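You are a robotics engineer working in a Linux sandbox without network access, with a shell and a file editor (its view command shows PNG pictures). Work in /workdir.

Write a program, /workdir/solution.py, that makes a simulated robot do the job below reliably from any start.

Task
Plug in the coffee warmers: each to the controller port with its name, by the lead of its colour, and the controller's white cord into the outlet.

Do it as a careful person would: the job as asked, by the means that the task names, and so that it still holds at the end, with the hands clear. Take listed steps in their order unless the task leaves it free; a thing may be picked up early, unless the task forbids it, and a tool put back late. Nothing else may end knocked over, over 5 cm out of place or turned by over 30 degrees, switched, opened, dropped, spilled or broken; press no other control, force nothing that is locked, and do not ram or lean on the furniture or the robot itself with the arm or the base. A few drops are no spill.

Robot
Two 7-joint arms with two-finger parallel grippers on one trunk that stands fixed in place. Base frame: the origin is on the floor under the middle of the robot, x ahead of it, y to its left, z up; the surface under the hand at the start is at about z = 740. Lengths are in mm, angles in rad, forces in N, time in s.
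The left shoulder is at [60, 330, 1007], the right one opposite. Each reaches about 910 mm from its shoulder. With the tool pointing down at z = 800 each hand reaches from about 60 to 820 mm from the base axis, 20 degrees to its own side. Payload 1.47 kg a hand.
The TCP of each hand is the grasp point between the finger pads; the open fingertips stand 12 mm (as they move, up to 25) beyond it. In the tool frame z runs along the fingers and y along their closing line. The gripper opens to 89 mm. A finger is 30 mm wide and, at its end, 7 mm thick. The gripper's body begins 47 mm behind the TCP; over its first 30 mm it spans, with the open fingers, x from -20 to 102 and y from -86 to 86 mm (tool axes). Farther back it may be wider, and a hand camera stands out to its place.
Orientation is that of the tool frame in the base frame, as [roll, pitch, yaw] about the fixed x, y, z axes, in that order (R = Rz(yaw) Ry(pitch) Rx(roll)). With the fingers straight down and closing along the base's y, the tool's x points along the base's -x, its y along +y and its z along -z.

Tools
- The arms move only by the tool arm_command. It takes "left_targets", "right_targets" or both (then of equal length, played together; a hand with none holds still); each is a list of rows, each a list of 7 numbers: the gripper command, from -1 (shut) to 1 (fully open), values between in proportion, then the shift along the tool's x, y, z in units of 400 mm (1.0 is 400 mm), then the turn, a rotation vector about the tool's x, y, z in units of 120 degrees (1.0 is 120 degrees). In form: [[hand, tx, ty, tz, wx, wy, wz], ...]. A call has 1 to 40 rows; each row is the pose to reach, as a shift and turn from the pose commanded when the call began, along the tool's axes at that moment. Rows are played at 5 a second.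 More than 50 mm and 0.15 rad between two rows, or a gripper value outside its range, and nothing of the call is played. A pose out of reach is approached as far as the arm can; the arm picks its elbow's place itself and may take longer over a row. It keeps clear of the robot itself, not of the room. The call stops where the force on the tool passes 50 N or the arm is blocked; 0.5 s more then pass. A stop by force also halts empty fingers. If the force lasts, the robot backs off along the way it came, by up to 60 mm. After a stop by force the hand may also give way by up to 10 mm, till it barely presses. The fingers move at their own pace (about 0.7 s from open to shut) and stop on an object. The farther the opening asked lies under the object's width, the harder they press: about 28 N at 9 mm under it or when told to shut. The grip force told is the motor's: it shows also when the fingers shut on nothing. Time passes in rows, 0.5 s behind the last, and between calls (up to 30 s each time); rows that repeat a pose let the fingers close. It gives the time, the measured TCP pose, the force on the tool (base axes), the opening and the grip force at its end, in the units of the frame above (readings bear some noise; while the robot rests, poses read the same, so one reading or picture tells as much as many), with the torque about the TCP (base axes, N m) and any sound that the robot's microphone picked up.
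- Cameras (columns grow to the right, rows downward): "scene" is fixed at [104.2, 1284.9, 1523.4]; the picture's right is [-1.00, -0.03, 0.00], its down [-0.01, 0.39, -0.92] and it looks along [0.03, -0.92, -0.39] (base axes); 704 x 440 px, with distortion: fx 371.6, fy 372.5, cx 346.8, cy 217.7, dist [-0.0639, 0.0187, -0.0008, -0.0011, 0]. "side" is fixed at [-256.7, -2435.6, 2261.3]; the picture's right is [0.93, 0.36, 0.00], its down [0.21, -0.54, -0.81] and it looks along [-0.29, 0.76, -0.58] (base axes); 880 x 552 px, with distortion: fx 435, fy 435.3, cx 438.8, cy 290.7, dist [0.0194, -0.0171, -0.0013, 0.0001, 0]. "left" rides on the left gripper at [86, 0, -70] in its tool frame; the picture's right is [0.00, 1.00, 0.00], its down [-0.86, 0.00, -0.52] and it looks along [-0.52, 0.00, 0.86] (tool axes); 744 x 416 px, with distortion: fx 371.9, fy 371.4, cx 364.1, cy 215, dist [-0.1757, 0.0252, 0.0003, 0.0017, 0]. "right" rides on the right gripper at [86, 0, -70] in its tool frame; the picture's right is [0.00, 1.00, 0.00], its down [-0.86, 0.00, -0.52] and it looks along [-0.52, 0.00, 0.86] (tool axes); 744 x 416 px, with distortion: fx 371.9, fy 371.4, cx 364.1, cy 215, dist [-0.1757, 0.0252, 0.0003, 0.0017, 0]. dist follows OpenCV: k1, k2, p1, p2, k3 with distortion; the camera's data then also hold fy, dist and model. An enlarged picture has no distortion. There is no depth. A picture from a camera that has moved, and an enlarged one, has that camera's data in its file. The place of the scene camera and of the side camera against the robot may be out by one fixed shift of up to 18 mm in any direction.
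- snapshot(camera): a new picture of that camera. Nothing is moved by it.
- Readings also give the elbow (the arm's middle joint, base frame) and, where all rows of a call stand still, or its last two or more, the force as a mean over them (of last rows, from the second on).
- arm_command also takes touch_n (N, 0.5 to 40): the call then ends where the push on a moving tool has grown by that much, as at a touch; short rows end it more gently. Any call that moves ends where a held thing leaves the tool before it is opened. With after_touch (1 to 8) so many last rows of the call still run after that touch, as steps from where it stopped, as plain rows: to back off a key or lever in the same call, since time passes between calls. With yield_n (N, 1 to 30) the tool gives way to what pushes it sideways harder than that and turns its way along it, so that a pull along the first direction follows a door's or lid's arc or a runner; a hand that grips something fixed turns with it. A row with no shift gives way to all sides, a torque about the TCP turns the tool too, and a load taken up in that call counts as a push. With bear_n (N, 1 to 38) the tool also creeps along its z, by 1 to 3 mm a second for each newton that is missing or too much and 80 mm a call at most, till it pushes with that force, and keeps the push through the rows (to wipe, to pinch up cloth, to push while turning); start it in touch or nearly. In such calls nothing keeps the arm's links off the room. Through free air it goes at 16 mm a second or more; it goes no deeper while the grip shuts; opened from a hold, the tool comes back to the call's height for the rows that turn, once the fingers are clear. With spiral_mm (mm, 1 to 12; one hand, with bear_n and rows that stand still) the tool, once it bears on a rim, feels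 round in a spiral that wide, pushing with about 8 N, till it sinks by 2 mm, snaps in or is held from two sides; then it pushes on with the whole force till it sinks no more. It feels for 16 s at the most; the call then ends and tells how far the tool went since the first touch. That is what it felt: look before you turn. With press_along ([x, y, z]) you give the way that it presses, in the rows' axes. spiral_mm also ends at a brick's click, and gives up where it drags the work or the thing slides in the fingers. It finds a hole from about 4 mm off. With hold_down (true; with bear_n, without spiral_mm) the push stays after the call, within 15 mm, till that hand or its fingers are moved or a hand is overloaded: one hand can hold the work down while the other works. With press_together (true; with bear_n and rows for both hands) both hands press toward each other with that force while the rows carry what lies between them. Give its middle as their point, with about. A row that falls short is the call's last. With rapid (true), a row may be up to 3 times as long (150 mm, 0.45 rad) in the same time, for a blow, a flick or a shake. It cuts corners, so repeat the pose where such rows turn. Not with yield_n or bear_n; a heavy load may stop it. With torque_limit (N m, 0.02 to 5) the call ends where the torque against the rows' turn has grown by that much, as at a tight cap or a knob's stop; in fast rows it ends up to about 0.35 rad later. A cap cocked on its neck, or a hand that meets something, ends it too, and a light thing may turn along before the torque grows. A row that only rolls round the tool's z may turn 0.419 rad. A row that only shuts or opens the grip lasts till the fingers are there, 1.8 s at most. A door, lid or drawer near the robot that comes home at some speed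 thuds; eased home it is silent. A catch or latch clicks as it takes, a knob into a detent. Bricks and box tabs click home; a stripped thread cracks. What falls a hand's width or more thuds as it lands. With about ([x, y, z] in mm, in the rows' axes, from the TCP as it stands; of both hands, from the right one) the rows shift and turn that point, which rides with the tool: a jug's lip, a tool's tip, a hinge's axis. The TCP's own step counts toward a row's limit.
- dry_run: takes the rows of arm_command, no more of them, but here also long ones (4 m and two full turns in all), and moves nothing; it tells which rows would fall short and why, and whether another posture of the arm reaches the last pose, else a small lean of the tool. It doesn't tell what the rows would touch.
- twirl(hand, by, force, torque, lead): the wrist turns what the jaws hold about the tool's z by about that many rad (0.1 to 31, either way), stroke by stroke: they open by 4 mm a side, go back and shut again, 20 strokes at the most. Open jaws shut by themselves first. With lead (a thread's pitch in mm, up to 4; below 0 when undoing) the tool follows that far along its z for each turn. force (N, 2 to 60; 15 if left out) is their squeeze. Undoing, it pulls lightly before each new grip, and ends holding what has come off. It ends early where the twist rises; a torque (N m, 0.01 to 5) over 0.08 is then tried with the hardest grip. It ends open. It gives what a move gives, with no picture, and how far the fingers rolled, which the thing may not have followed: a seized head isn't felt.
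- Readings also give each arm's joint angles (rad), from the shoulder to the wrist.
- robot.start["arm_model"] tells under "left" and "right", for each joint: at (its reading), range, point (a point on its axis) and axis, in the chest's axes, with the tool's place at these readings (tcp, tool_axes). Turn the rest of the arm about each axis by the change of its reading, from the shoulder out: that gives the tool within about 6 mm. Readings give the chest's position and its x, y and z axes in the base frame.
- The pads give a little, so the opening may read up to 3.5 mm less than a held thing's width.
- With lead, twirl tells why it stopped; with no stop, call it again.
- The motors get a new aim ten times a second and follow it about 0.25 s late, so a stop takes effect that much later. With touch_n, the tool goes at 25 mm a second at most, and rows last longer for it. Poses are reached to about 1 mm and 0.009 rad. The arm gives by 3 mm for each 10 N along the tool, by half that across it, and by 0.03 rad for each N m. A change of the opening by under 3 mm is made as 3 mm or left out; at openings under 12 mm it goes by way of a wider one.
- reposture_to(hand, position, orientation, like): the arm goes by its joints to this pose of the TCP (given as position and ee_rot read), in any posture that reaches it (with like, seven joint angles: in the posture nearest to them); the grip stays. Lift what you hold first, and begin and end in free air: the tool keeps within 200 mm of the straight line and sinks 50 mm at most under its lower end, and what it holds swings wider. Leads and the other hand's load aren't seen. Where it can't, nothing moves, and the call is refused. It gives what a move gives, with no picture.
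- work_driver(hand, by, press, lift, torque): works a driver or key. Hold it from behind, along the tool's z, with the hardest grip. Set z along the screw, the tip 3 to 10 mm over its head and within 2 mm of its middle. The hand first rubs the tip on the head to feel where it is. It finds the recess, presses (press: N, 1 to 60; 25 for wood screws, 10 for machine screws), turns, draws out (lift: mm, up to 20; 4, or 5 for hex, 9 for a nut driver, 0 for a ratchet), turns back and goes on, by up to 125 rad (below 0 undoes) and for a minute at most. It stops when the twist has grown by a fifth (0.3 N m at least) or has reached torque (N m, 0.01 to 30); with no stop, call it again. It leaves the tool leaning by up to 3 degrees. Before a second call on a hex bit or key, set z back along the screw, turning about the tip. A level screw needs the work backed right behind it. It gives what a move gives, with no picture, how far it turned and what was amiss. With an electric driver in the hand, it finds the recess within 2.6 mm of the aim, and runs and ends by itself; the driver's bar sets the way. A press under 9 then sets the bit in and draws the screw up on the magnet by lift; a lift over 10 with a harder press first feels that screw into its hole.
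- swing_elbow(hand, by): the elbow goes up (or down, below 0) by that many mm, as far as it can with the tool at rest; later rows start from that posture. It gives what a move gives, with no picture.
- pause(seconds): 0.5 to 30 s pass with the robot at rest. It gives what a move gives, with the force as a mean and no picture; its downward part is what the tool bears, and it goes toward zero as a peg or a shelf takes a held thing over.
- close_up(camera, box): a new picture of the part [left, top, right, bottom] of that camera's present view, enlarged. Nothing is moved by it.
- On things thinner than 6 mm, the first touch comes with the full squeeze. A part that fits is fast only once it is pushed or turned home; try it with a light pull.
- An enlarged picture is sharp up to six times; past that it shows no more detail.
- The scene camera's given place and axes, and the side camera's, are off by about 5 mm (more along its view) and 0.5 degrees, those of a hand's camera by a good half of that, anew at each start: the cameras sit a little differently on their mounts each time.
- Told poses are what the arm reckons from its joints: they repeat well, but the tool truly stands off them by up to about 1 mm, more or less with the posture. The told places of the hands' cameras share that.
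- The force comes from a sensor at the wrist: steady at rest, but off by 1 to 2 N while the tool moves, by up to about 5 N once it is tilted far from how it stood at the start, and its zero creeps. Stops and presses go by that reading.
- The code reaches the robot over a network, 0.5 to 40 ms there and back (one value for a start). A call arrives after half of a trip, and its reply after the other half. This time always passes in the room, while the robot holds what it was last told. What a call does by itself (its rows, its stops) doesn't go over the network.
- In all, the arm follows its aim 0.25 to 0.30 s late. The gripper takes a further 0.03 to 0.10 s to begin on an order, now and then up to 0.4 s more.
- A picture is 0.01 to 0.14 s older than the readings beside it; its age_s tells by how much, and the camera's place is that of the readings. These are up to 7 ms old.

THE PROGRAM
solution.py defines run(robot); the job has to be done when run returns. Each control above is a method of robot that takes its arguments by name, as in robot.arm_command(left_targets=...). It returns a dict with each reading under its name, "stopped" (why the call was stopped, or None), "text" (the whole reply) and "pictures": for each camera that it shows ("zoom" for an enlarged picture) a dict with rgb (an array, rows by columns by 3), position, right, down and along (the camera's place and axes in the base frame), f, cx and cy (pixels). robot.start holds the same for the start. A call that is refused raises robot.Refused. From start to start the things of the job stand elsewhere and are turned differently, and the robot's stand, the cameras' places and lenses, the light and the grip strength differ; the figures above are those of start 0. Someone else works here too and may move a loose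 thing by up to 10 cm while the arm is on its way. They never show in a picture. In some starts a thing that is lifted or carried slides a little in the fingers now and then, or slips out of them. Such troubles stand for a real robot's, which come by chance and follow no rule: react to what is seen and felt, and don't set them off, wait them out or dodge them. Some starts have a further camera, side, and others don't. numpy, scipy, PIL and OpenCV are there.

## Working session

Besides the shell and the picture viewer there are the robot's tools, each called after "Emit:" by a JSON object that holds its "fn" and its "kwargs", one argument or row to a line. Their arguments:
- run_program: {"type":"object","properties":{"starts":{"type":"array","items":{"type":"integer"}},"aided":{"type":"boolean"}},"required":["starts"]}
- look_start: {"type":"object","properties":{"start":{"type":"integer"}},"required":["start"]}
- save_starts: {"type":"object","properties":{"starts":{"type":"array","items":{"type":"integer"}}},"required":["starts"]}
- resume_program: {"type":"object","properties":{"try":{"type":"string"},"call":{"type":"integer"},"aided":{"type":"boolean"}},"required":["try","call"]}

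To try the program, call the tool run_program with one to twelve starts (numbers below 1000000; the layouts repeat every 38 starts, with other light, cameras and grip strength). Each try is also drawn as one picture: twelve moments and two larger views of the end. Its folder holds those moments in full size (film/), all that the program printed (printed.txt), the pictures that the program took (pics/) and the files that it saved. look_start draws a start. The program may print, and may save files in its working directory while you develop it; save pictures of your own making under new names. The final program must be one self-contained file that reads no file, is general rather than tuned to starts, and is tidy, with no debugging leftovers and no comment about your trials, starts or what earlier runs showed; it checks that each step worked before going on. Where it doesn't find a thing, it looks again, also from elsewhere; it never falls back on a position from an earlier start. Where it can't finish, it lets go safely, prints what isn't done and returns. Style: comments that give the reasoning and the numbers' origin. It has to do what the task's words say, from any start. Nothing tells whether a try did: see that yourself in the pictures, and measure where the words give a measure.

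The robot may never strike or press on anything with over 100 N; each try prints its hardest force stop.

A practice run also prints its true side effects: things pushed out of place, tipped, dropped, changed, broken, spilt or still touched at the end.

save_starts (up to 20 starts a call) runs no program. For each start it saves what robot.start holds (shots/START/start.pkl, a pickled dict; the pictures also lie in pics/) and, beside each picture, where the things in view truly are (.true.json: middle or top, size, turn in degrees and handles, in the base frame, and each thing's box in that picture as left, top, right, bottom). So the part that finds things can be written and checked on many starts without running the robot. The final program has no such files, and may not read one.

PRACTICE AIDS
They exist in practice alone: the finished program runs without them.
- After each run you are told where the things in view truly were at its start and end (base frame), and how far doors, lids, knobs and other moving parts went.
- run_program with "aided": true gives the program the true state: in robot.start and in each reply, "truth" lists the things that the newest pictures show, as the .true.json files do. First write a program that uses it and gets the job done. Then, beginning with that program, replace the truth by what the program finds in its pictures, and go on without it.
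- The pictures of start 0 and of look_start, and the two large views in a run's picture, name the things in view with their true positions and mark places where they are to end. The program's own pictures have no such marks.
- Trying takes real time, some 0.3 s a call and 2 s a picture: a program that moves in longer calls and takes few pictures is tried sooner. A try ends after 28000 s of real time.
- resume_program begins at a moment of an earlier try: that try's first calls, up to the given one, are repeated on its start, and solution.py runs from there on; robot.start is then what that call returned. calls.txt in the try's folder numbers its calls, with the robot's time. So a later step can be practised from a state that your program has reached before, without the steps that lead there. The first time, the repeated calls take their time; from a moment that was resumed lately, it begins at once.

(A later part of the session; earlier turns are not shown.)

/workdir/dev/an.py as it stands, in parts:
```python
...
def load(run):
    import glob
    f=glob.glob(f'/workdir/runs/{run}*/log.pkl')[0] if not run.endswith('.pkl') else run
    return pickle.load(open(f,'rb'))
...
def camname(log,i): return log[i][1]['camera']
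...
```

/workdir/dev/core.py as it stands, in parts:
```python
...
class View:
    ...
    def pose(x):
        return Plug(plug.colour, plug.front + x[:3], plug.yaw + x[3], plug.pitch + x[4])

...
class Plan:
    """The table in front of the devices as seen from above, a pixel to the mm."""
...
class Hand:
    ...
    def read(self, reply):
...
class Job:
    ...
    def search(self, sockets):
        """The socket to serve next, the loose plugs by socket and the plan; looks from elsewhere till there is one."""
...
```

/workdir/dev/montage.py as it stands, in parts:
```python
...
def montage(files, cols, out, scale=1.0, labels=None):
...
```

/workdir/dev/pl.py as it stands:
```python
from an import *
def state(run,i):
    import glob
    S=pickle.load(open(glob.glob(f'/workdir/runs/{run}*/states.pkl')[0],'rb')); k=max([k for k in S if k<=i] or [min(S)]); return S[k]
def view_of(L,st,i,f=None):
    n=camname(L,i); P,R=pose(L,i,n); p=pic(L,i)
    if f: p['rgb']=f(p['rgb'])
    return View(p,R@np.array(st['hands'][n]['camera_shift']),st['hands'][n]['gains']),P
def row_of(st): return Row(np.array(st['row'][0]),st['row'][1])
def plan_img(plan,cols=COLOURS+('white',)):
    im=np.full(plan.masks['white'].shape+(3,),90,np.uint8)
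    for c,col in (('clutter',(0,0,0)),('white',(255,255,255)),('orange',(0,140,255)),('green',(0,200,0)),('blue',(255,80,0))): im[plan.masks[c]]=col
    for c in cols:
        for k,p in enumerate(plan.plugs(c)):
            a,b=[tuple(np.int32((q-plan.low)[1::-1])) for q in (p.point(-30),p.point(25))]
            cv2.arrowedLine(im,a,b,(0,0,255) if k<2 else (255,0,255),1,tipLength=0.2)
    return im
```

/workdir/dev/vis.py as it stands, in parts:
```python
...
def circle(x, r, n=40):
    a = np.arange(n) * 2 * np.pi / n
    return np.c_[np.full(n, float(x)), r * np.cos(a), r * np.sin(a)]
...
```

Emit:
{"fn": "run_program", "kwargs": {
  "starts": [12,13,14,15,16,17,18,19]
}}

```text
start 12: the program ran to its end; ended at 647 s after 452 calls; force stops 0; side effects: none; picture: runs/022_start12/film.png
truly, at the start (base frame, mm): green lead middle [571.0, 25.0, 743.0]; green plug middle [575.0, 336.0, 746.0], turned 180.0 degrees; green plug middle [564.0, -287.0, 746.0], turned -173.0 degrees; orange lead middle [543.0, 104.0, 743.0]; orange plug middle [557.0, 418.0, 746.0], turned -12.0 degrees; orange plug middle [534.0, -210.0, 746.0], turned 179.0 degrees; blue lead middle [656.0, 63.0, 743.0]; blue plug middle [676.0, 374.0, 746.0], turned -11.0 degrees; blue plug middle [638.0, -248.0, 746.0], turned 180.0 degrees; white mains cord middle [626.0, -383.0, 746.0]; white mains plug middle [608.0, -464.0, 754.0], turned -90.0 degrees
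truly, at the end (base frame, mm): green lead middle [571.0, 91.0, 756.0]; green plug middle [684.0, 325.0, 779.0], turned -84.0 degrees; green plug middle [685.0, -142.0, 780.0], turned -165.0 degrees; orange lead middle [564.0, -44.0, 755.0]; orange plug middle [684.0, 165.0, 779.0], turned -29.0 degrees; orange plug middle [685.0, -277.0, 780.0], turned -143.0 degrees; blue lead middle [543.0, -64.0, 752.0]; blue plug middle [685.0, 5.0, 780.0], turned -37.0 degrees; blue plug middle [685.0, -210.0, 780.0], turned 95.0 degrees; white mains cord middle [649.0, -364.0, 769.0]; white mains plug middle [687.0, -425.0, 809.0], turned -90.0 degrees
    [hook 156] blue
    [draw_out 262] green
    [hook 262] green
    [draw_out 294] green
    [draw_out 317] green
all seven plugs are in
[cpu] 26 pics 84

start 13: the program ran to its end; ended at 487 s after 360 calls; force stops 0; side effects: none; picture: runs/022_start13/film.png
truly, at the start (base frame, mm): green lead middle [516.0, 94.0, 743.0]; green plug middle [517.0, 408.0, 746.0], turned -2.0 degrees; green plug middle [517.0, -219.0, 746.0], turned -175.0 degrees; orange lead middle [405.0, 35.0, 743.0]; orange plug middle [403.0, 351.0, 746.0], turned -15.0 degrees; orange plug middle [408.0, -280.0, 746.0], turned -177.0 degrees; blue lead middle [588.0, 106.0, 743.0]; blue plug middle [599.0, 417.0, 746.0], turned -10.0 degrees; blue plug middle [578.0, -206.0, 746.0], turned -179.0 degrees; white mains cord middle [568.0, -316.0, 746.0]; white mains plug middle [523.0, -384.0, 754.0], turned -91.0 degrees
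truly, at the end (base frame, mm): green lead middle [522.0, 129.0, 755.0]; green plug middle [635.0, 375.0, 780.0], turned -68.0 degrees; green plug middle [635.0, -92.0, 780.0], turned -150.0 degrees; orange lead middle [512.0, -2.0, 758.0]; orange plug middle [635.0, 215.0, 780.0], turned -126.0 degrees; orange plug middle [635.0, -227.0, 780.0], turned -99.0 degrees; blue lead middle [510.0, 13.0, 754.0]; blue plug middle [635.0, 55.0, 780.0], turned 84.0 degrees; blue plug middle [635.0, -160.0, 779.0], turned -175.0 degrees; white mains cord middle [600.0, -309.0, 770.0]; white mains plug middle [638.0, -375.0, 809.0], turned -90.0 degrees; red knob middle [485.0, -585.0, 754.0], turned -90.0 degrees; catch pan middle [598.0, -525.0, 751.0], turned -90.0 degrees
all seven plugs are in
[cpu] 22 pics 67

start 14: the program ran to its end; ended at 553 s after 406 calls; force stops 0; side effects: none; picture: runs/022_start14/film.png
truly, at the start (base frame, mm): green lead middle [619.0, 132.0, 743.0]; green plug middle [617.0, 446.0, 746.0], turned -2.0 degrees; green plug middle [622.0, -182.0, 746.0], turned -175.0 degrees; orange lead middle [509.0, 154.0, 743.0]; orange plug middle [545.0, 467.0, 746.0], turned -20.0 degrees; orange plug middle [473.0, -160.0, 746.0], turned 175.0 degrees; blue lead middle [529.0, -20.0, 743.0]; blue plug middle [566.0, 289.0, 746.0], turned -14.0 degrees; blue plug middle [493.0, -330.0, 747.0], turned -96.0 degrees; white mains cord middle [580.0, -314.0, 746.0]; white mains plug middle [575.0, -391.0, 754.0], turned -96.0 degrees
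truly, at the end (base frame, mm): green lead middle [522.0, 141.0, 754.0]; green plug middle [634.0, 375.0, 780.0], turned 85.0 degrees; green plug middle [635.0, -92.0, 780.0], turned 97.0 degrees; orange lead middle [505.0, -8.0, 756.0]; orange plug middle [635.0, 215.0, 780.0], turned 117.0 degrees; orange plug middle [635.0, -228.0, 780.0], turned -123.0 degrees; blue lead middle [493.0, -65.0, 754.0]; blue plug middle [635.0, 55.0, 780.0], turned -44.0 degrees; blue plug middle [635.0, -160.0, 780.0], turned 123.0 degrees; white mains cord middle [598.0, -316.0, 769.0]; white mains plug middle [637.0, -375.0, 809.0], turned -90.0 degrees; red knob middle [485.0, -585.0, 754.0], turned -90.0 degrees; catch pan middle [598.0, -525.0, 751.0], turned -90.0 degrees
    [hook 48] green
    [hook 63] green
    [hook 201] green
all seven plugs are in
[cpu] 23 pics 73

start 15: the program ran to its end; ended at 509 s after 375 calls; force stops 0; side effects: none; picture: runs/022_start15/film.png
truly, at the start (base frame, mm): green lead middle [642.0, 271.0, 743.0]; green plug middle [579.0, 578.0, 746.0], turned 20.0 degrees; green plug middle [667.0, -42.0, 746.0], turned 173.0 degrees; orange lead middle [511.0, 208.0, 743.0]; orange plug middle [527.0, 523.0, 746.0], turned -18.0 degrees; orange plug middle [496.0, -108.0, 746.0], turned 179.0 degrees; blue lead middle [633.0, 257.0, 743.0]; blue plug middle [644.0, 568.0, 746.0], turned 170.0 degrees; blue plug middle [598.0, -54.0, 746.0], turned 161.0 degrees; white mains cord middle [619.0, -160.0, 746.0]; white mains plug middle [580.0, -230.0, 754.0], turned -96.0 degrees
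truly, at the end (base frame, mm): green lead middle [572.0, 289.0, 755.0]; green plug middle [684.0, 525.0, 780.0], turned 76.0 degrees; green plug middle [685.0, 58.0, 780.0], turned 120.0 degrees; orange lead middle [559.0, 144.0, 755.0]; orange plug middle [685.0, 365.0, 780.0], turned -4.0 degrees; orange plug middle [685.0, -78.0, 780.0], turned -124.0 degrees; blue lead middle [568.0, 156.0, 754.0]; blue plug middle [685.0, 205.0, 780.0], turned 81.0 degrees; blue plug middle [685.0, -10.0, 780.0], turned -116.0 degrees; white mains cord middle [650.0, -161.0, 770.0]; white mains plug middle [687.0, -225.0, 809.0], turned -90.0 degrees; red knob middle [535.0, -435.0, 754.0], turned -90.0 degrees; black chute middle [555.0, -515.0, 759.0], turned -90.0 degrees; catch pan middle [648.0, -375.0, 751.0], turned -90.0 degrees; wheel housing middle [655.0, -515.0, 760.0], turned -90.0 degrees
    [hook 48] green
all seven plugs are in
[cpu] 22 pics 69

start 16: the program ran to its end; ended at 571 s after 402 calls; force stops 0; side effects: none; picture: runs/022_start16/film.png
truly, at the start (base frame, mm): green lead middle [625.0, 22.0, 745.0]; green plug middle [597.0, 336.0, 746.0], turned 138.0 degrees; green plug middle [664.0, -288.0, 746.0], turned -151.0 degrees; orange lead middle [518.0, 123.0, 743.0]; orange plug middle [519.0, 439.0, 746.0], turned -16.0 degrees; orange plug middle [517.0, -193.0, 746.0], turned -178.0 degrees; blue lead middle [663.0, 109.0, 743.0]; blue plug middle [666.0, 421.0, 746.0], turned -8.0 degrees; blue plug middle [661.0, -203.0, 746.0], turned -165.0 degrees; white mains cord middle [621.0, -249.0, 746.0]; white mains plug middle [588.0, -295.0, 754.0], turned -83.0 degrees
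truly, at the end (base frame, mm): green lead middle [573.0, 179.0, 758.0]; green plug middle [685.0, 425.0, 780.0], turned -174.0 degrees; green plug middle [685.0, -42.0, 780.0], turned 103.0 degrees; orange lead middle [564.0, 53.0, 754.0]; orange plug middle [685.0, 265.0, 780.0], turned 151.0 degrees; orange plug middle [685.0, -178.0, 780.0], turned -116.0 degrees; blue lead middle [560.0, 61.0, 756.0]; blue plug middle [685.0, 105.0, 779.0], turned 84.0 degrees; blue plug middle [685.0, -110.0, 780.0], turned 96.0 degrees; white mains cord middle [650.0, -262.0, 770.0]; white mains plug middle [687.0, -325.0, 809.0], turned -90.0 degrees; red knob middle [535.0, -535.0, 754.0], turned -90.0 degrees; catch pan middle [647.0, -475.0, 751.0], turned -90.0 degrees
    [hook 48] green
    [hook 64] blue
    [hook 202] blue
all seven plugs are in
[cpu] 23 pics 73

start 17: the program ran to its end; ended at 618 s after 439 calls; force stops 0; side effects: none; picture: runs/022_start17/film.png
truly, at the start (base frame, mm): green lead middle [630.0, 241.0, 743.0]; green plug middle [640.0, 555.0, 746.0], turned 92.0 degrees; green plug middle [665.0, -72.0, 746.0], turned 126.0 degrees; orange lead middle [471.0, 111.0, 743.0]; orange plug middle [431.0, 424.0, 746.0], turned -8.0 degrees; orange plug middle [513.0, -202.0, 746.0], turned -170.0 degrees; blue lead middle [640.0, 126.0, 743.0]; blue plug middle [653.0, 437.0, 746.0], turned -11.0 degrees; blue plug middle [629.0, -186.0, 746.0], turned -179.0 degrees; white mains cord middle [631.0, -254.0, 746.0]; white mains plug middle [627.0, -313.0, 754.0], turned -91.0 degrees
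truly, at the end (base frame, mm): green lead middle [572.0, 200.0, 755.0]; green plug middle [685.0, 425.0, 780.0], turned 107.0 degrees; green plug middle [685.0, -42.0, 780.0], turned 97.0 degrees; orange lead middle [561.0, 40.0, 755.0]; orange plug middle [685.0, 265.0, 780.0], turned 30.0 degrees; orange plug middle [685.0, -178.0, 780.0], turned 155.0 degrees; blue lead middle [563.0, 36.0, 756.0]; blue plug middle [685.0, 105.0, 780.0], turned 85.0 degrees; blue plug middle [685.0, -110.0, 780.0], turned 175.0 degrees; white mains cord middle [649.0, -268.0, 769.0]; white mains plug middle [687.0, -325.0, 809.0], turned -90.0 degrees; red knob middle [535.0, -535.0, 754.0], turned -90.0 degrees; catch pan middle [647.0, -475.0, 751.0], turned -90.0 degrees
    [hook 48] green
    [draw_out 66] blue
    [hook 207] blue
    [draw_out 261] green
all seven plugs are in
[cpu] 25 pics 77

start 18: the program ran to its end; ended at 750 s after 512 calls; force stops 0; side effects: none; picture: runs/022_start18/film.png
truly, at the start (base frame, mm): green lead middle [614.0, 239.0, 743.0]; green plug middle [666.0, 549.0, 746.0], turned 170.0 degrees; green plug middle [587.0, -75.0, 746.0], turned 156.0 degrees; orange lead middle [537.0, 305.0, 743.0]; orange plug middle [579.0, 618.0, 746.0], turned -23.0 degrees; orange plug middle [497.0, -9.0, 746.0], turned 175.0 degrees; blue lead middle [637.0, 239.0, 743.0]; blue plug middle [632.0, 549.0, 746.0], turned 179.0 degrees; blue plug middle [635.0, -73.0, 746.0], turned -178.0 degrees; white mains cord middle [630.0, -167.0, 746.0]; white mains plug middle [625.0, -233.0, 754.0], turned -90.0 degrees
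truly, at the end (base frame, mm): green lead middle [573.0, 289.0, 757.0]; green plug middle [685.0, 525.0, 780.0], turned -59.0 degrees; green plug middle [684.0, 59.0, 779.0], turned -110.0 degrees; orange lead middle [565.0, 145.0, 756.0]; orange plug middle [685.0, 365.0, 780.0], turned 27.0 degrees; orange plug middle [685.0, -78.0, 780.0], turned -141.0 degrees; blue lead middle [563.0, 160.0, 755.0]; blue plug middle [685.0, 205.0, 780.0], turned 157.0 degrees; blue plug middle [685.0, -10.0, 780.0], turned 102.0 degrees; white mains cord middle [649.0, -167.0, 769.0]; white mains plug middle [687.0, -225.0, 809.0], turned -90.0 degrees; red knob middle [535.0, -435.0, 754.0], turned -90.0 degrees; black chute middle [555.0, -515.0, 759.0], turned -90.0 degrees; catch pan middle [647.0, -375.0, 751.0], turned -90.0 degrees; wheel housing middle [655.0, -515.0, 760.0], turned -90.0 degrees
    [draw_out 270] blue
    [hook 270] blue
    [draw_out 285] blue
    [draw_out 285] green
setback: the fingers shut to 18.0 mm on the green lead
    [draw_out 305] blue
    [draw_out 305] green
    [hook 305] green
    [draw_out 322] green
    [draw_out 344] green
all seven plugs are in
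[cpu] 28 pics 88

start 19: the program ran to its end; ended at 511 s after 380 calls; force stops 0; side effects: none; picture: runs/022_start19/film.png
truly, at the start (base frame, mm): green lead middle [536.0, 131.0, 743.0]; green plug middle [534.0, 444.0, 746.0], turned -2.0 degrees; green plug middle [540.0, -183.0, 746.0], turned -175.0 degrees; orange lead middle [428.0, 74.0, 743.0]; orange plug middle [468.0, 387.0, 746.0], turned -23.0 degrees; orange plug middle [388.0, -239.0, 746.0], turned 175.0 degrees; blue lead middle [602.0, 117.0, 743.0]; blue plug middle [595.0, 429.0, 746.0], turned -7.0 degrees; blue plug middle [610.0, -194.0, 746.0], turned -175.0 degrees; white mains cord middle [577.0, -247.0, 746.0]; white mains plug middle [562.0, -299.0, 754.0], turned -89.0 degrees; red knob middle [485.0, -535.0, 754.0], turned -90.0 degrees; catch pan middle [598.0, -475.0, 751.0], turned -90.0 degrees
truly, at the end (base frame, mm): green lead middle [523.0, 178.0, 755.0]; green plug middle [634.0, 425.0, 780.0], turned -6.0 degrees; green plug middle [635.0, -42.0, 780.0], turned 136.0 degrees; orange lead middle [513.0, 48.0, 757.0]; orange plug middle [635.0, 265.0, 780.0], turned -28.0 degrees; orange plug middle [635.0, -178.0, 780.0], turned 161.0 degrees; blue lead middle [507.0, 55.0, 753.0]; blue plug middle [635.0, 105.0, 780.0], turned 81.0 degrees; blue plug middle [635.0, -110.0, 780.0], turned 97.0 degrees; white mains cord middle [599.0, -267.0, 770.0]; white mains plug middle [638.0, -325.0, 809.0], turned -90.0 degrees; red knob middle [485.0, -535.0, 754.0], turned -90.0 degrees; catch pan middle [598.0, -475.0, 751.0], turned -90.0 degrees; black chute middle [505.0, -615.0, 759.0], turned -90.0 degrees
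    [hook 48] blue
all seven plugs are in
[cpu] 22 pics 69
```

```bash
cd /workdir && for s in 12 18; do echo "== $s"; grep -vE "behind|push|held|standoff" runs/022_start$s/trace.txt | cut -c1-135 | awk '/call 1[0-9][0-9]/{f=1} f' | head -75; done
```

```text
== 12
[call 112]
      rank orange gap 166 y -203 yaw -90 [0.0, 1.0, 0.0, 0.0] 
    [lying 117] [ 534.4 -224.4  745.9] yaw -91.9 pitch 1.4 met 0.88 [0.88, 0.84, 0.68, 0.29] 
the controller's DECAF port: orange plug at [ 534. -224.], heading -92
    [lying 121] [ 533.  -224.9  746. ] yaw -91.4 pitch -1.8 met 0.97 [0.97, 0.96, 0.53, 0.39, 0.96, 0.74, 0.77, 0.27] 
    [touch 127] -0.2 angles [-91.4   0.    0. ]
[call 149]
      rank orange gap 143 y 294 yaw 87 [0.0, 1.0, 0.0, 1.0] {'white'}
      rank green gap 136 y 252 yaw 84 [0.0, 1.0, 3.0, 1.0] {'orange'}
      rank blue gap 27 y 346 yaw 80 [0.0, 0.0, 0.0, 0.0] 
    [lying 156] [675.3 369.4 746.4] yaw 83.2 pitch 1.7 met 0.95 [0.95, 0.93, 0.83, 0.35] 
the warmer's HOT WATER port: blue plug at [675. 369.], heading 83
    [hook 156] blue
    [touch 164] -0.5 angles [ 90.2   0.  -40. ]
[call 167]
      rank orange gap 143 y 294 yaw 86 [0.0, 1.0, 0.0, 1.0] {'white'}
      rank green gap 134 y 253 yaw 86 [0.0, 1.0, 3.0, 1.0] {'orange'}
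      rank blue gap 71 y 345 yaw 86 [0.0, 1.0, 0.0, 0.0] 
    [lying 172] [629.7 368.4 745.8] yaw 86.3 pitch -1.7 met 0.92 [0.92, 0.91, 0.83, 0.37] 
the warmer's HOT WATER port: blue plug at [630. 368.], heading 86
    [lying 176] [630.  368.1 746.4] yaw 87.4 pitch -1.5 met 0.97 [0.97, 0.96, 0.7, 0.4, 0.97, 0.96, 0.75, 0.4] 
    [touch 180] -0.1 angles [87.4  0.  -0. ]
[call 204]
      rank orange gap 143 y 290 yaw 86 [0.0, 1.0, 0.0, 1.0] {'white'}
      rank green gap 136 y 248 yaw 84 [0.0, 1.0, 3.0, 1.0] {'orange'}
    [lying 209] [557.4 316.  746.5] yaw 86.9 pitch 0.1 met 0.84 [0.79, 0.5, 0.84, 0.23] 
the warmer's DECAF port: orange plug at [557. 316.], heading 87
    [lying 213] [558.4 314.7 746.2] yaw 87.0 pitch -1.7 met 0.98 [0.98, 0.97, 0.53, 0.47, 0.98, 0.96, 0.54, 0.47] 
    [touch 218] -0.1 angles [87.  0. -0.]
[call 243]
      rank green gap 64 y 144 yaw 21 [0.0, 1.0, 0.0, 1.0] {'orange'}
    [lying 262] [655.5 152.3 746.3] yaw 21.7 pitch -2.7 met 0.96 [0.96, 0.94, 0.73, 0.43] 
the warmer's REGULAR port: green plug at [655. 152.], heading 22
    [make_room 262]
    [draw_out 262] green
    [hook 262] green
    [touch 272] 0.9 angles [ 90.2   0.  -40. ]
[call 275]
      rank green gap 83 y 140 yaw 17 [0.0, 1.0, 0.0, 1.0] {'orange'}
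    [lying 294] [634.9 148.1 747. ] yaw 20.6 pitch -0.9 met 0.64 [0.63, 0.64, 0.41, 0.26] 
the warmer's REGULAR port: green plug at [635. 148.], heading 21
    [make_room 294]
    [draw_out 294] green
    [touch 305] -0.1 angles [62.6  0.  -0. ]
    [lay_down 308]
[call 312]
      rank green gap 131 y 97 yaw -18 [0.0, 1.0, 0.0, 1.0] {'orange'}
    [lying 317] [591.1  92.2 746.2] yaw -16.7 pitch -2.1 met 0.89 [0.89, 0.5, 0.77, 0.38] 
the warmer's REGULAR port: green plug at [591.  92.], heading -17
    [make_room 317]
    [draw_out 317] green
    [touch 327] -0.1 angles [ 1.3  0.  -0. ]
    [lay_down 330]
[call 334]
      rank green gap 166 y 175 yaw -14 [0.0, 1.0, 0.0, 0.0] 
    [lying 339] [554.7 171.2 746.1] yaw -13.3 pitch -0.8 met 0.92 [0.92, 0.92, 0.71, 0.38] 
the warmer's REGULAR port: green plug at [555. 171.], heading -13
    [lying 343] [555.9 170.9 746.5] yaw -13.0 pitch -2.0 met 0.98 [0.97, 0.98, 0.62, 0.41, 0.98, 0.96, 0.98, 0.25] 
    [touch 350] -0.0 angles [-13.   0.   0.]
[call 385]
      rank white gap 98 y -465 yaw -2 [0.0, 1.0, 0.0, 0.0] 
    [lying 390] [ 619.7 -463.3  755.7] yaw -0.1 pitch 1.4 met 0.98 [0.98, 0.98, 0.27] 
the outlet: white plug at [ 620. -463.], heading -0
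    [lying 394] [ 618.5 -463.5  754.9] yaw -0.3 pitch -0.8 met 0.88 [0.85, 0.84, 0.87, 0.01, 0.1, 0.1, 0.85, 0.84, 0.88] 
    [touch 398] -1.2 angles [-0.3  0.   0. ]
    [inspect 425]
all seven plugs are in
[cpu] 26 pics 84
== 18
[call 122]
      rank orange gap 202 y -1 yaw -97 [0.0, 1.0, 0.0, 0.0] 
    [lying 127] [495.  -23.8 746.2] yaw -98.0 pitch 0.6 met 0.84 [0.84, 0.82, 0.78, 0.31] 
the controller's DECAF port: orange plug at [495. -24.], heading -98
    [lying 131] [494.9 -24.6 745.9] yaw -97.7 pitch -1.7 met 0.97 [0.97, 0.96, 0.51, 0.49, 0.96, 0.96, 0.82, 0.27] 
    [touch 137] -0.4 angles [-97.7   0.    0. ]
[call 160]
      rank orange gap 132 y 486 yaw 84 [0.0, 1.0, 0.0, 0.0] 
      rank green gap 35 y 543 yaw 78 [0.0, 0.0, 3.0, 0.0] 
      rank blue gap 68 y 543 yaw 88 [0.0, 1.0, 0.0, 0.0] 
    [lying 167] [668.4 565.  745.8] yaw 80.1 pitch -1.1 met 0.93 [0.93, 0.91, 0.76, 0.25] 
the warmer's REGULAR port: green plug at [668. 565.], heading 80
    [hook 167] green
    [touch 175] 3.8 angles [ 90.1   0.  -40. ]
[call 178]
      rank orange gap 132 y 486 yaw 84 [0.0, 1.0, 0.0, 0.0] 
      rank green gap 59 y 545 yaw 92 [0.0, 1.0, 3.0, 1.0] {'blue'}
      rank blue gap 72 y 542 yaw 92 [0.0, 1.0, 0.0, 1.0] {'green'}
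    [lying 183] [569.3 508.9 745.9] yaw 85.7 pitch 0.3 met 0.93 [0.93, 0.92, 0.75, 0.27] 
the warmer's DECAF port: orange plug at [569. 509.], heading 86
    [lying 187] [569.2 507.7 746.2] yaw 85.7 pitch -1.7 met 0.99 [0.99, 0.97, 0.51, 0.51, 0.96, 0.96, 0.54, 0.41] 
    [touch 193] -0.2 angles [85.7  0.  -0. ]
[call 219]
      rank green gap 59 y 545 yaw 92 [0.0, 1.0, 1.0, 1.0] {'blue'}
      rank blue gap 73 y 542 yaw 91 [0.0, 1.0, 0.0, 1.0] {'green'}
    [lying 224] [624.3 563.9 746.3] yaw 94.4 pitch -0.4 met 0.94 [0.93, 0.94, 0.77, 0.25] 
the warmer's HOT WATER port: blue plug at [624. 564.], heading 94
    [make_room 224]
    [draw_out 224] blue
    [draw_out 224] green
    [hook 224] blue
    [touch 232] -0.3 angles [ 90.1   0.  -40. ]
[call 235]
      rank green gap 60 y 544 yaw 84 [0.0, 1.0, 1.0, 1.0] {'blue'}
      rank blue gap 74 y 537 yaw 84 [0.0, 1.0, 0.0, 1.0] {'green'}
    [lying 240] [626.2 559.2 745.7] yaw 86.3 pitch -0.5 met 0.93 [0.93, 0.93, 0.78, 0.24] 
the warmer's HOT WATER port: blue plug at [626. 559.], heading 86
    [make_room 240]
    [draw_out 240] blue
    [draw_out 240] green
    [hook 240] blue
    [touch 246] -0.4 angles [ 90.1   0.  -40. ]
[call 249]
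      rank green gap 59 y 547 yaw 72 [0.0, 1.0, 2.0, 1.0] {'blue'}
      rank blue gap 78 y 531 yaw 74 [0.0, 1.0, 0.0, 1.0] {'green'}
    [lying 254] [626.1 551.4 746.2] yaw 75.5 pitch -1.3 met 0.93 [0.92, 0.93, 0.72, 0.42] 
the warmer's HOT WATER port: blue plug at [626. 551.], heading 76
    [make_room 254]
    [draw_out 254] blue
    [draw_out 254] green
    [hook 254] blue
    [touch 262] -0.7 angles [ 90.1   0.  -40. ]
[call 265]
      rank green gap 61 y 542 yaw 63 [0.0, 1.0, 2.0, 1.0] {'blue'}
      rank blue gap 85 y 521 yaw 67 [0.0, 1.0, 0.0, 1.0] {'green'}
    [lying 270] [622.6 541.8 746.1] yaw 68.8 pitch -1.0 met 0.95 [0.95, 0.93, 0.76, 0.25] 
the warmer's HOT WATER port: blue plug at [623. 542.], heading 69
    [make_room 270]
    [draw_out 270] green
    [draw_out 270] blue
    [hook 270] blue
    [touch 277] -0.5 angles [ 90.1   0.  -40. ]
[call 280]
      rank green gap 74 y 532 yaw 45 [0.0, 1.0, 3.0, 1.0] {'blue'}
      rank blue gap 107 y 512 yaw 50 [0.0, 1.0, 0.0, 1.0] {'green'}
    [lying 285] [605.2 530.  746.2] yaw 51.6 pitch -1.5 met 0.96 [0.96, 0.93, 0.73, 0.25] 
the warmer's HOT WATER port: blue plug at [605. 530.], heading 52
    [make_room 285]
    [draw_out 285] blue
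    [draw_out 285] green
    [touch 296] -0.3 angles [45.3  0.  -0. ]
setback: the fingers shut to 18.0 mm on the green lead
[call 300]
      rank green gap 73 y 531 yaw 52 [0.0, 1.0, 3.0, 1.0] {'blue'}
      rank blue gap 102 y 512 yaw 49 [1.0, 1.0, 0.0, 1.0] {'green'}
```

```bash
cd /workdir && cat > dev/ov.py <<'E'
from pl import *
run=sys.argv[1]; a,b=int(sys.argv[2]),int(sys.argv[3]); L=load(run); ims=[];lab=[]
for i in range(a,min(b,len(L))):
    if L[i][0]=='snapshot' and abs(pose(L,i,camname(L,i))[0][2]-1100)<5:
        st=state(run,i); v,P=view_of(L,st,i); plan=Plan(v,row_of(st),np.array([510.,P[1]]),(520,900),5)
        im=plan_img(plan); r=int(row_of(st).origin[0]-250); cv2.line(im,(0,r),(900,r),(0,255,255),1)
        for s in st['sockets']: cv2.circle(im,(int(s[2][1]-plan.low[1]),r+6),5,{'orange':(0,140,255),'green':(0,200,0),'blue':(255,80,0),'white':(255,255,255)}[s[0]],-1)
        ims.append(im[r-330:r+15,100:800]); lab.append(str(i))
montage(ims,2,'/workdir/view/'+(sys.argv[4] if len(sys.argv)>4 else 'a.png'),1.0,lab)
E
dev/py dev/ov.py 022_start18 150 420 a.png; dev/py dev/ov.py 022_start12 140 380 b.png
```

```text
(no output)
```

View /workdir/view/a.png

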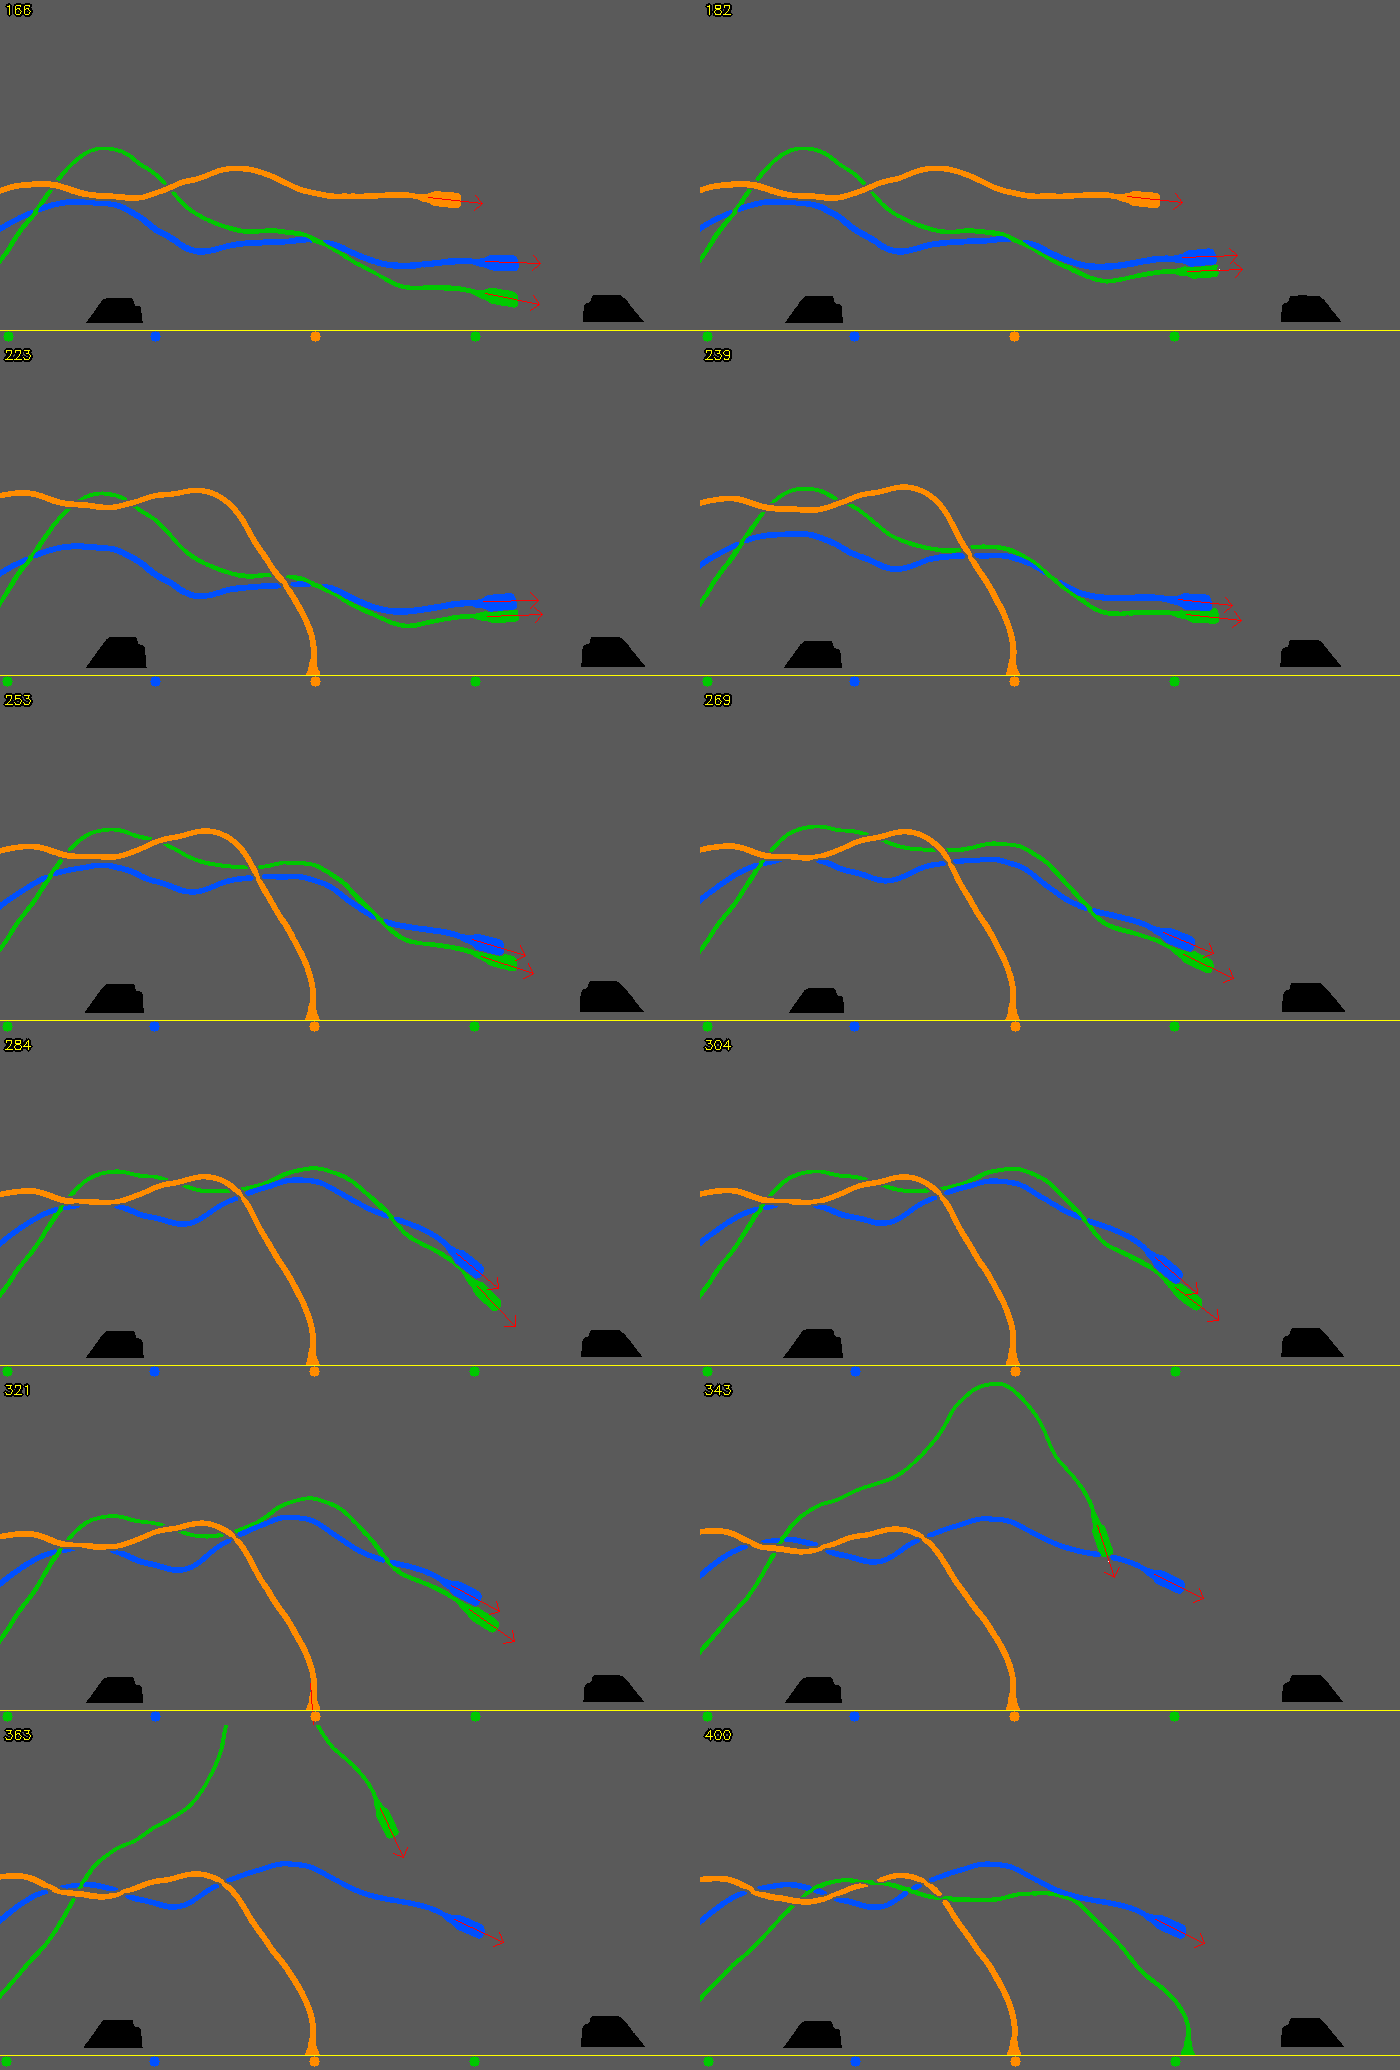

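View /workdir/view/b.png

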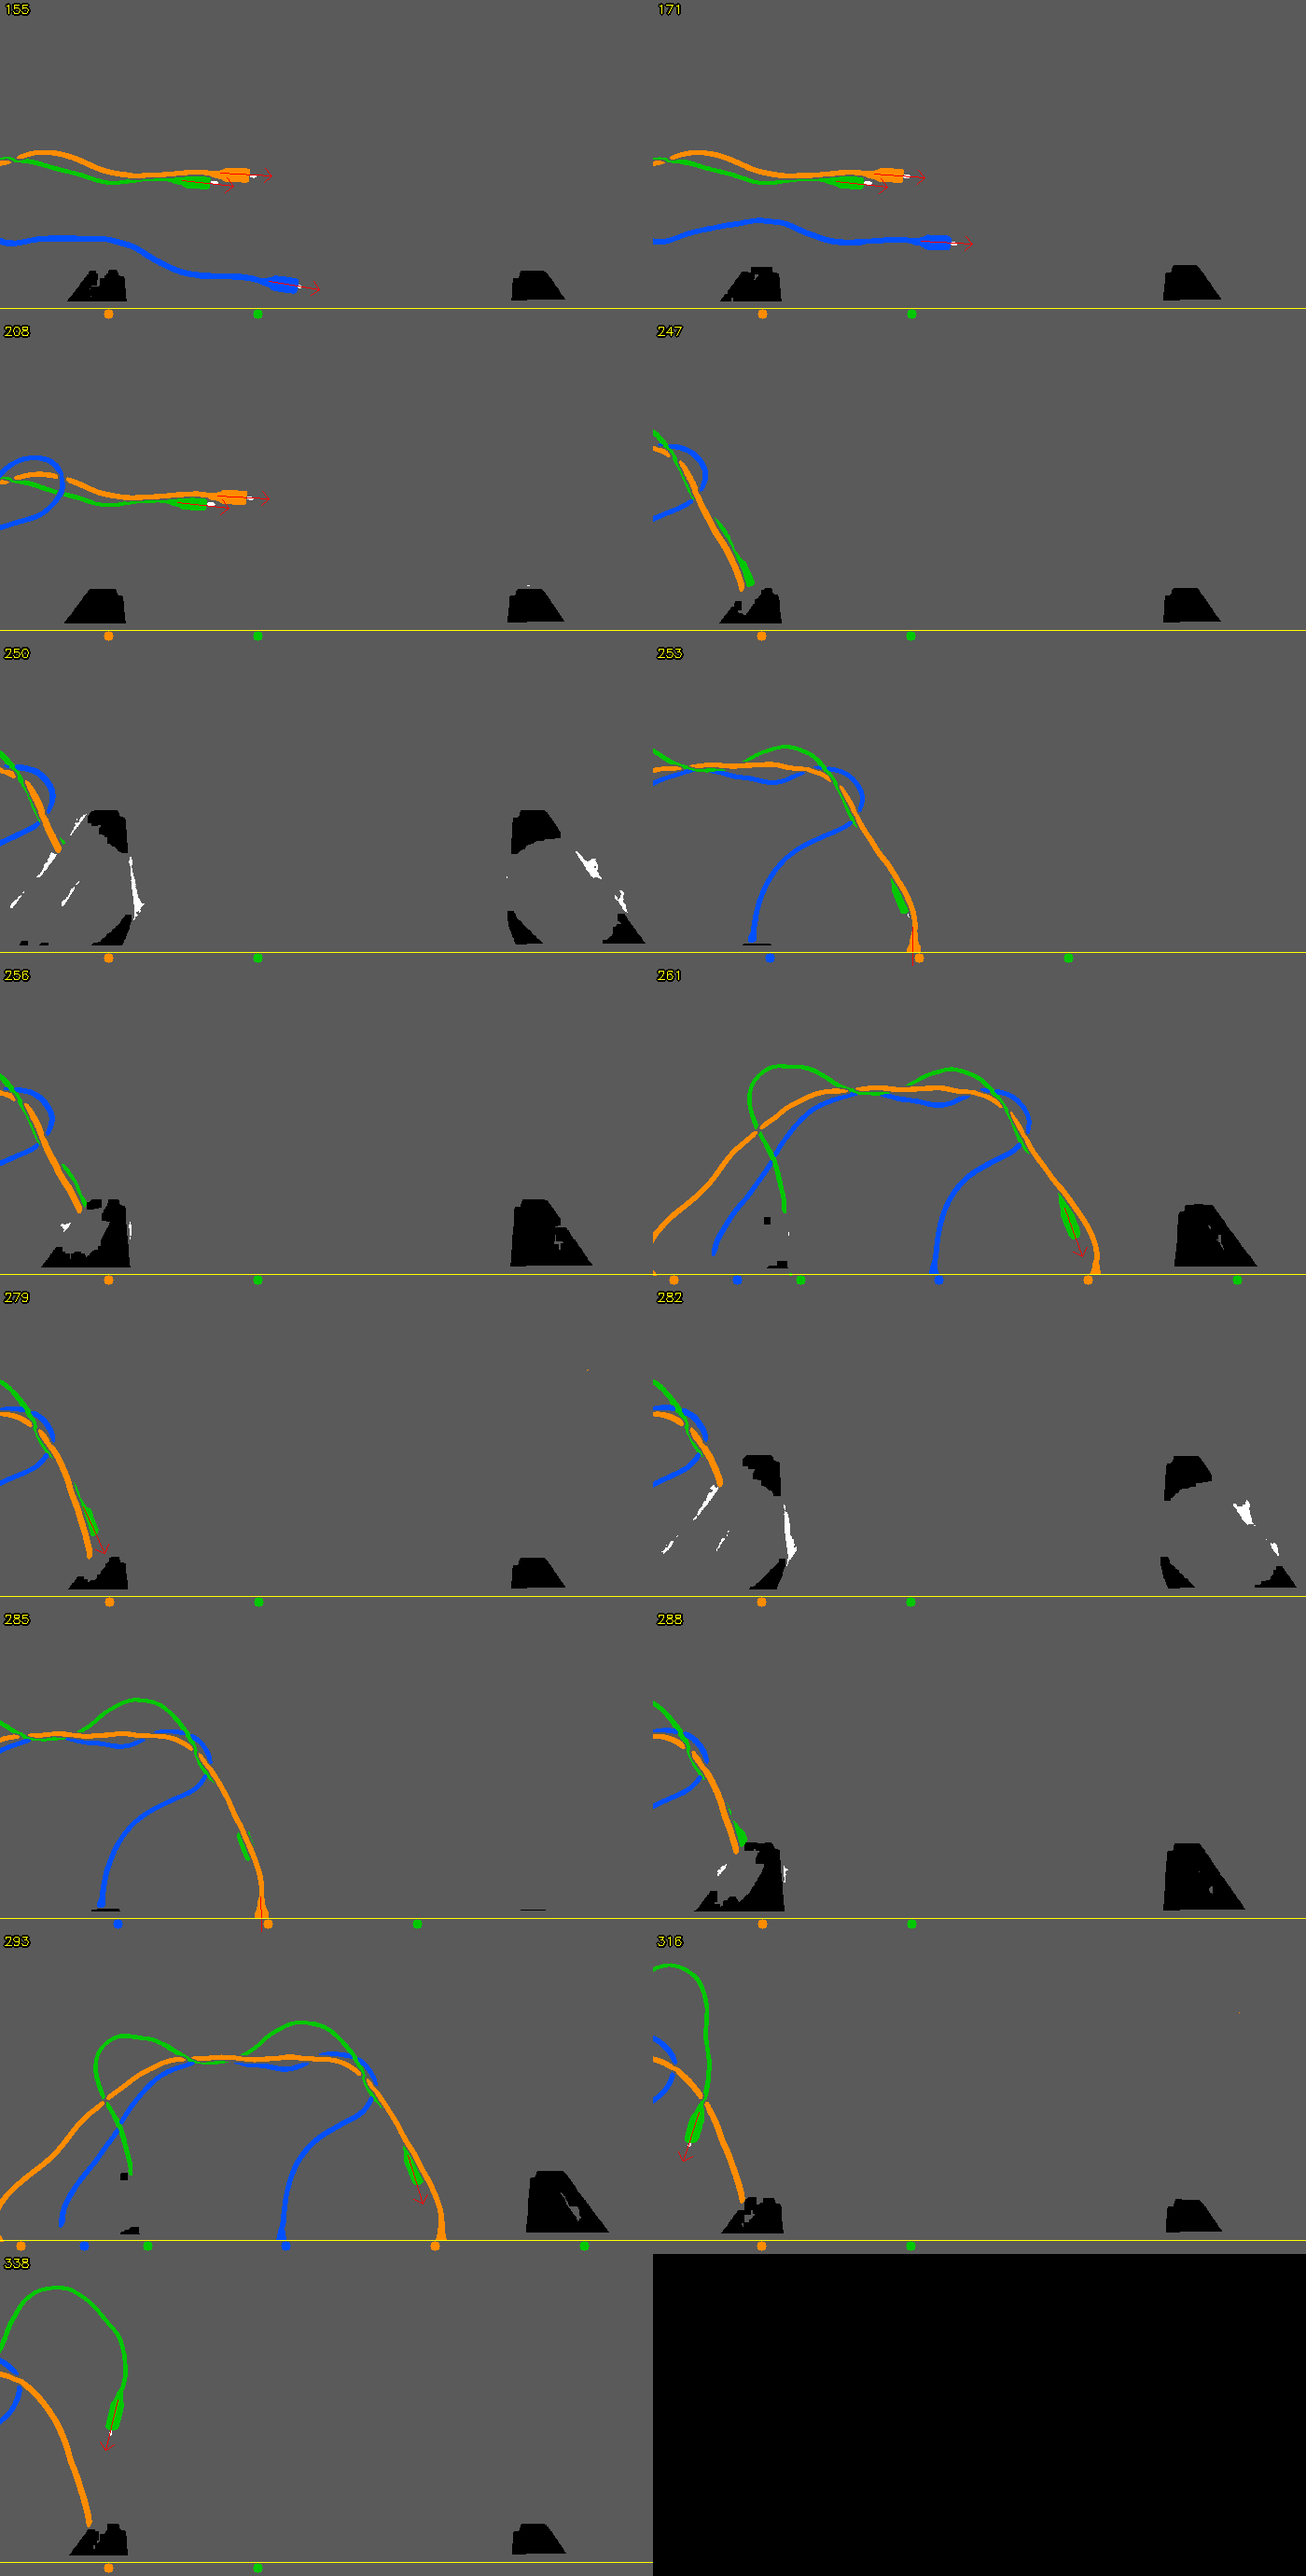

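```bash
cd /workdir && cat > dev/t6.py <<'E'
import glob,re
for f in sorted(glob.glob('/workdir/runs/02*/trace.txt')+glob.glob('/workdir/runs/014*/trace.txt')):
    blocks=re.split(r'\[call \d+\]',open(f).read())[1:]
    B=[]
    for b in blocks:
        r={m[0]:(int(m[1]),int(m[2]),int(m[3]),m[4],m[5]) for m in re.findall(r"rank (\w+) gap (-?\d+) y (-?\d+) yaw (-?\d+) (\[.*?\]) ?(\{.*\})?",b)}
        act='insert' if 'push ' in b else 'hook' if '[hook' in b else 'draw' if '[draw_out' in b else '?'
        w=re.search(r"(controller|warmer|outlet).*: (\w+) plug at",b)
        B.append((r,act,w and w[2],w and w[1]))
    for k,(r,act,c,dev) in enumerate(B[:-1]):
        n=B[k+1][0]
        if B[k+1][3]!=dev: continue
        for o,v in r.items():
            if o not in n: continue
            mv=((n[o][0]-v[0])**2+(n[o][1]-v[1])**2)**.5
            if act=='insert' and o!=c and (c in v[4] or mv>25 or (n[o][4] and not v[4])): print(f.split('/')[-2],dev,'insert',c,r[c][:2],'| other',o,v[:2],v[4],'->',n[o][:2],n[o][4] or 'free','moved',round(mv))
            if act=='hook' and o==c and n[o][4] and 'white' not in n[o][4]: print(f.split('/')[-2],dev,'HOOK',c,v[:2],v[4],'->',n[o][:2],n[o][4])
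E
python dev/t6.py
```

```text
014_start4 controller HOOK orange (39, -29)  -> (60, -32) {'blue'}
014_start4 controller insert blue (70, -181) | other orange (60, -32) {'blue'} -> (61, -36) free moved 4
014_start6 controller insert blue (58, -151) | other orange (55, -51) {'blue'} -> (55, -50) free moved 1
020_start123 warmer insert blue (111, 331) | other orange (201, 277)  -> (201, 257) {'green'} moved 20
020_start77 warmer insert blue (108, 555) | other orange (150, 482)  -> (151, 456) free moved 26
021_start44 controller insert blue (57, -152) | other orange (54, -51) {'blue'} -> (54, -51) free moved 0
021_start44 warmer insert orange (116, 351) | other green (129, 387) {'orange'} -> (128, 387) free moved 1
022_start12 warmer insert orange (143, 290) | other green (136, 248) {'orange'} -> (64, 144) {'orange'} moved 126
022_start12 warmer HOOK green (64, 144) {'orange'} -> (83, 140) {'orange'}
022_start14 warmer insert blue (85, 281) | other orange (118, 334)  -> (141, 269) free moved 69
022_start16 controller HOOK blue (35, -199) {'green'} -> (63, -199) {'green'}
022_start16 controller insert green (62, -288) | other blue (63, -199) {'green'} -> (61, -197) free moved 3
022_start17 controller HOOK green (35, -67)  -> (63, -65) {'blue'}
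022_start17 warmer HOOK blue (44, 419)  -> (60, 418) {'green'}
022_start18 warmer HOOK green (35, 543)  -> (59, 545) {'blue'}
022_start18 warmer HOOK blue (73, 542) {'green'} -> (74, 537) {'green'}
022_start18 warmer HOOK blue (74, 537) {'green'} -> (78, 531) {'green'}
022_start18 warmer HOOK blue (78, 531) {'green'} -> (85, 521) {'green'}
022_start18 warmer HOOK blue (85, 521) {'green'} -> (107, 512) {'green'}
022_start18 warmer HOOK green (73, 531) {'blue'} -> (96, 526) {'blue'}
```

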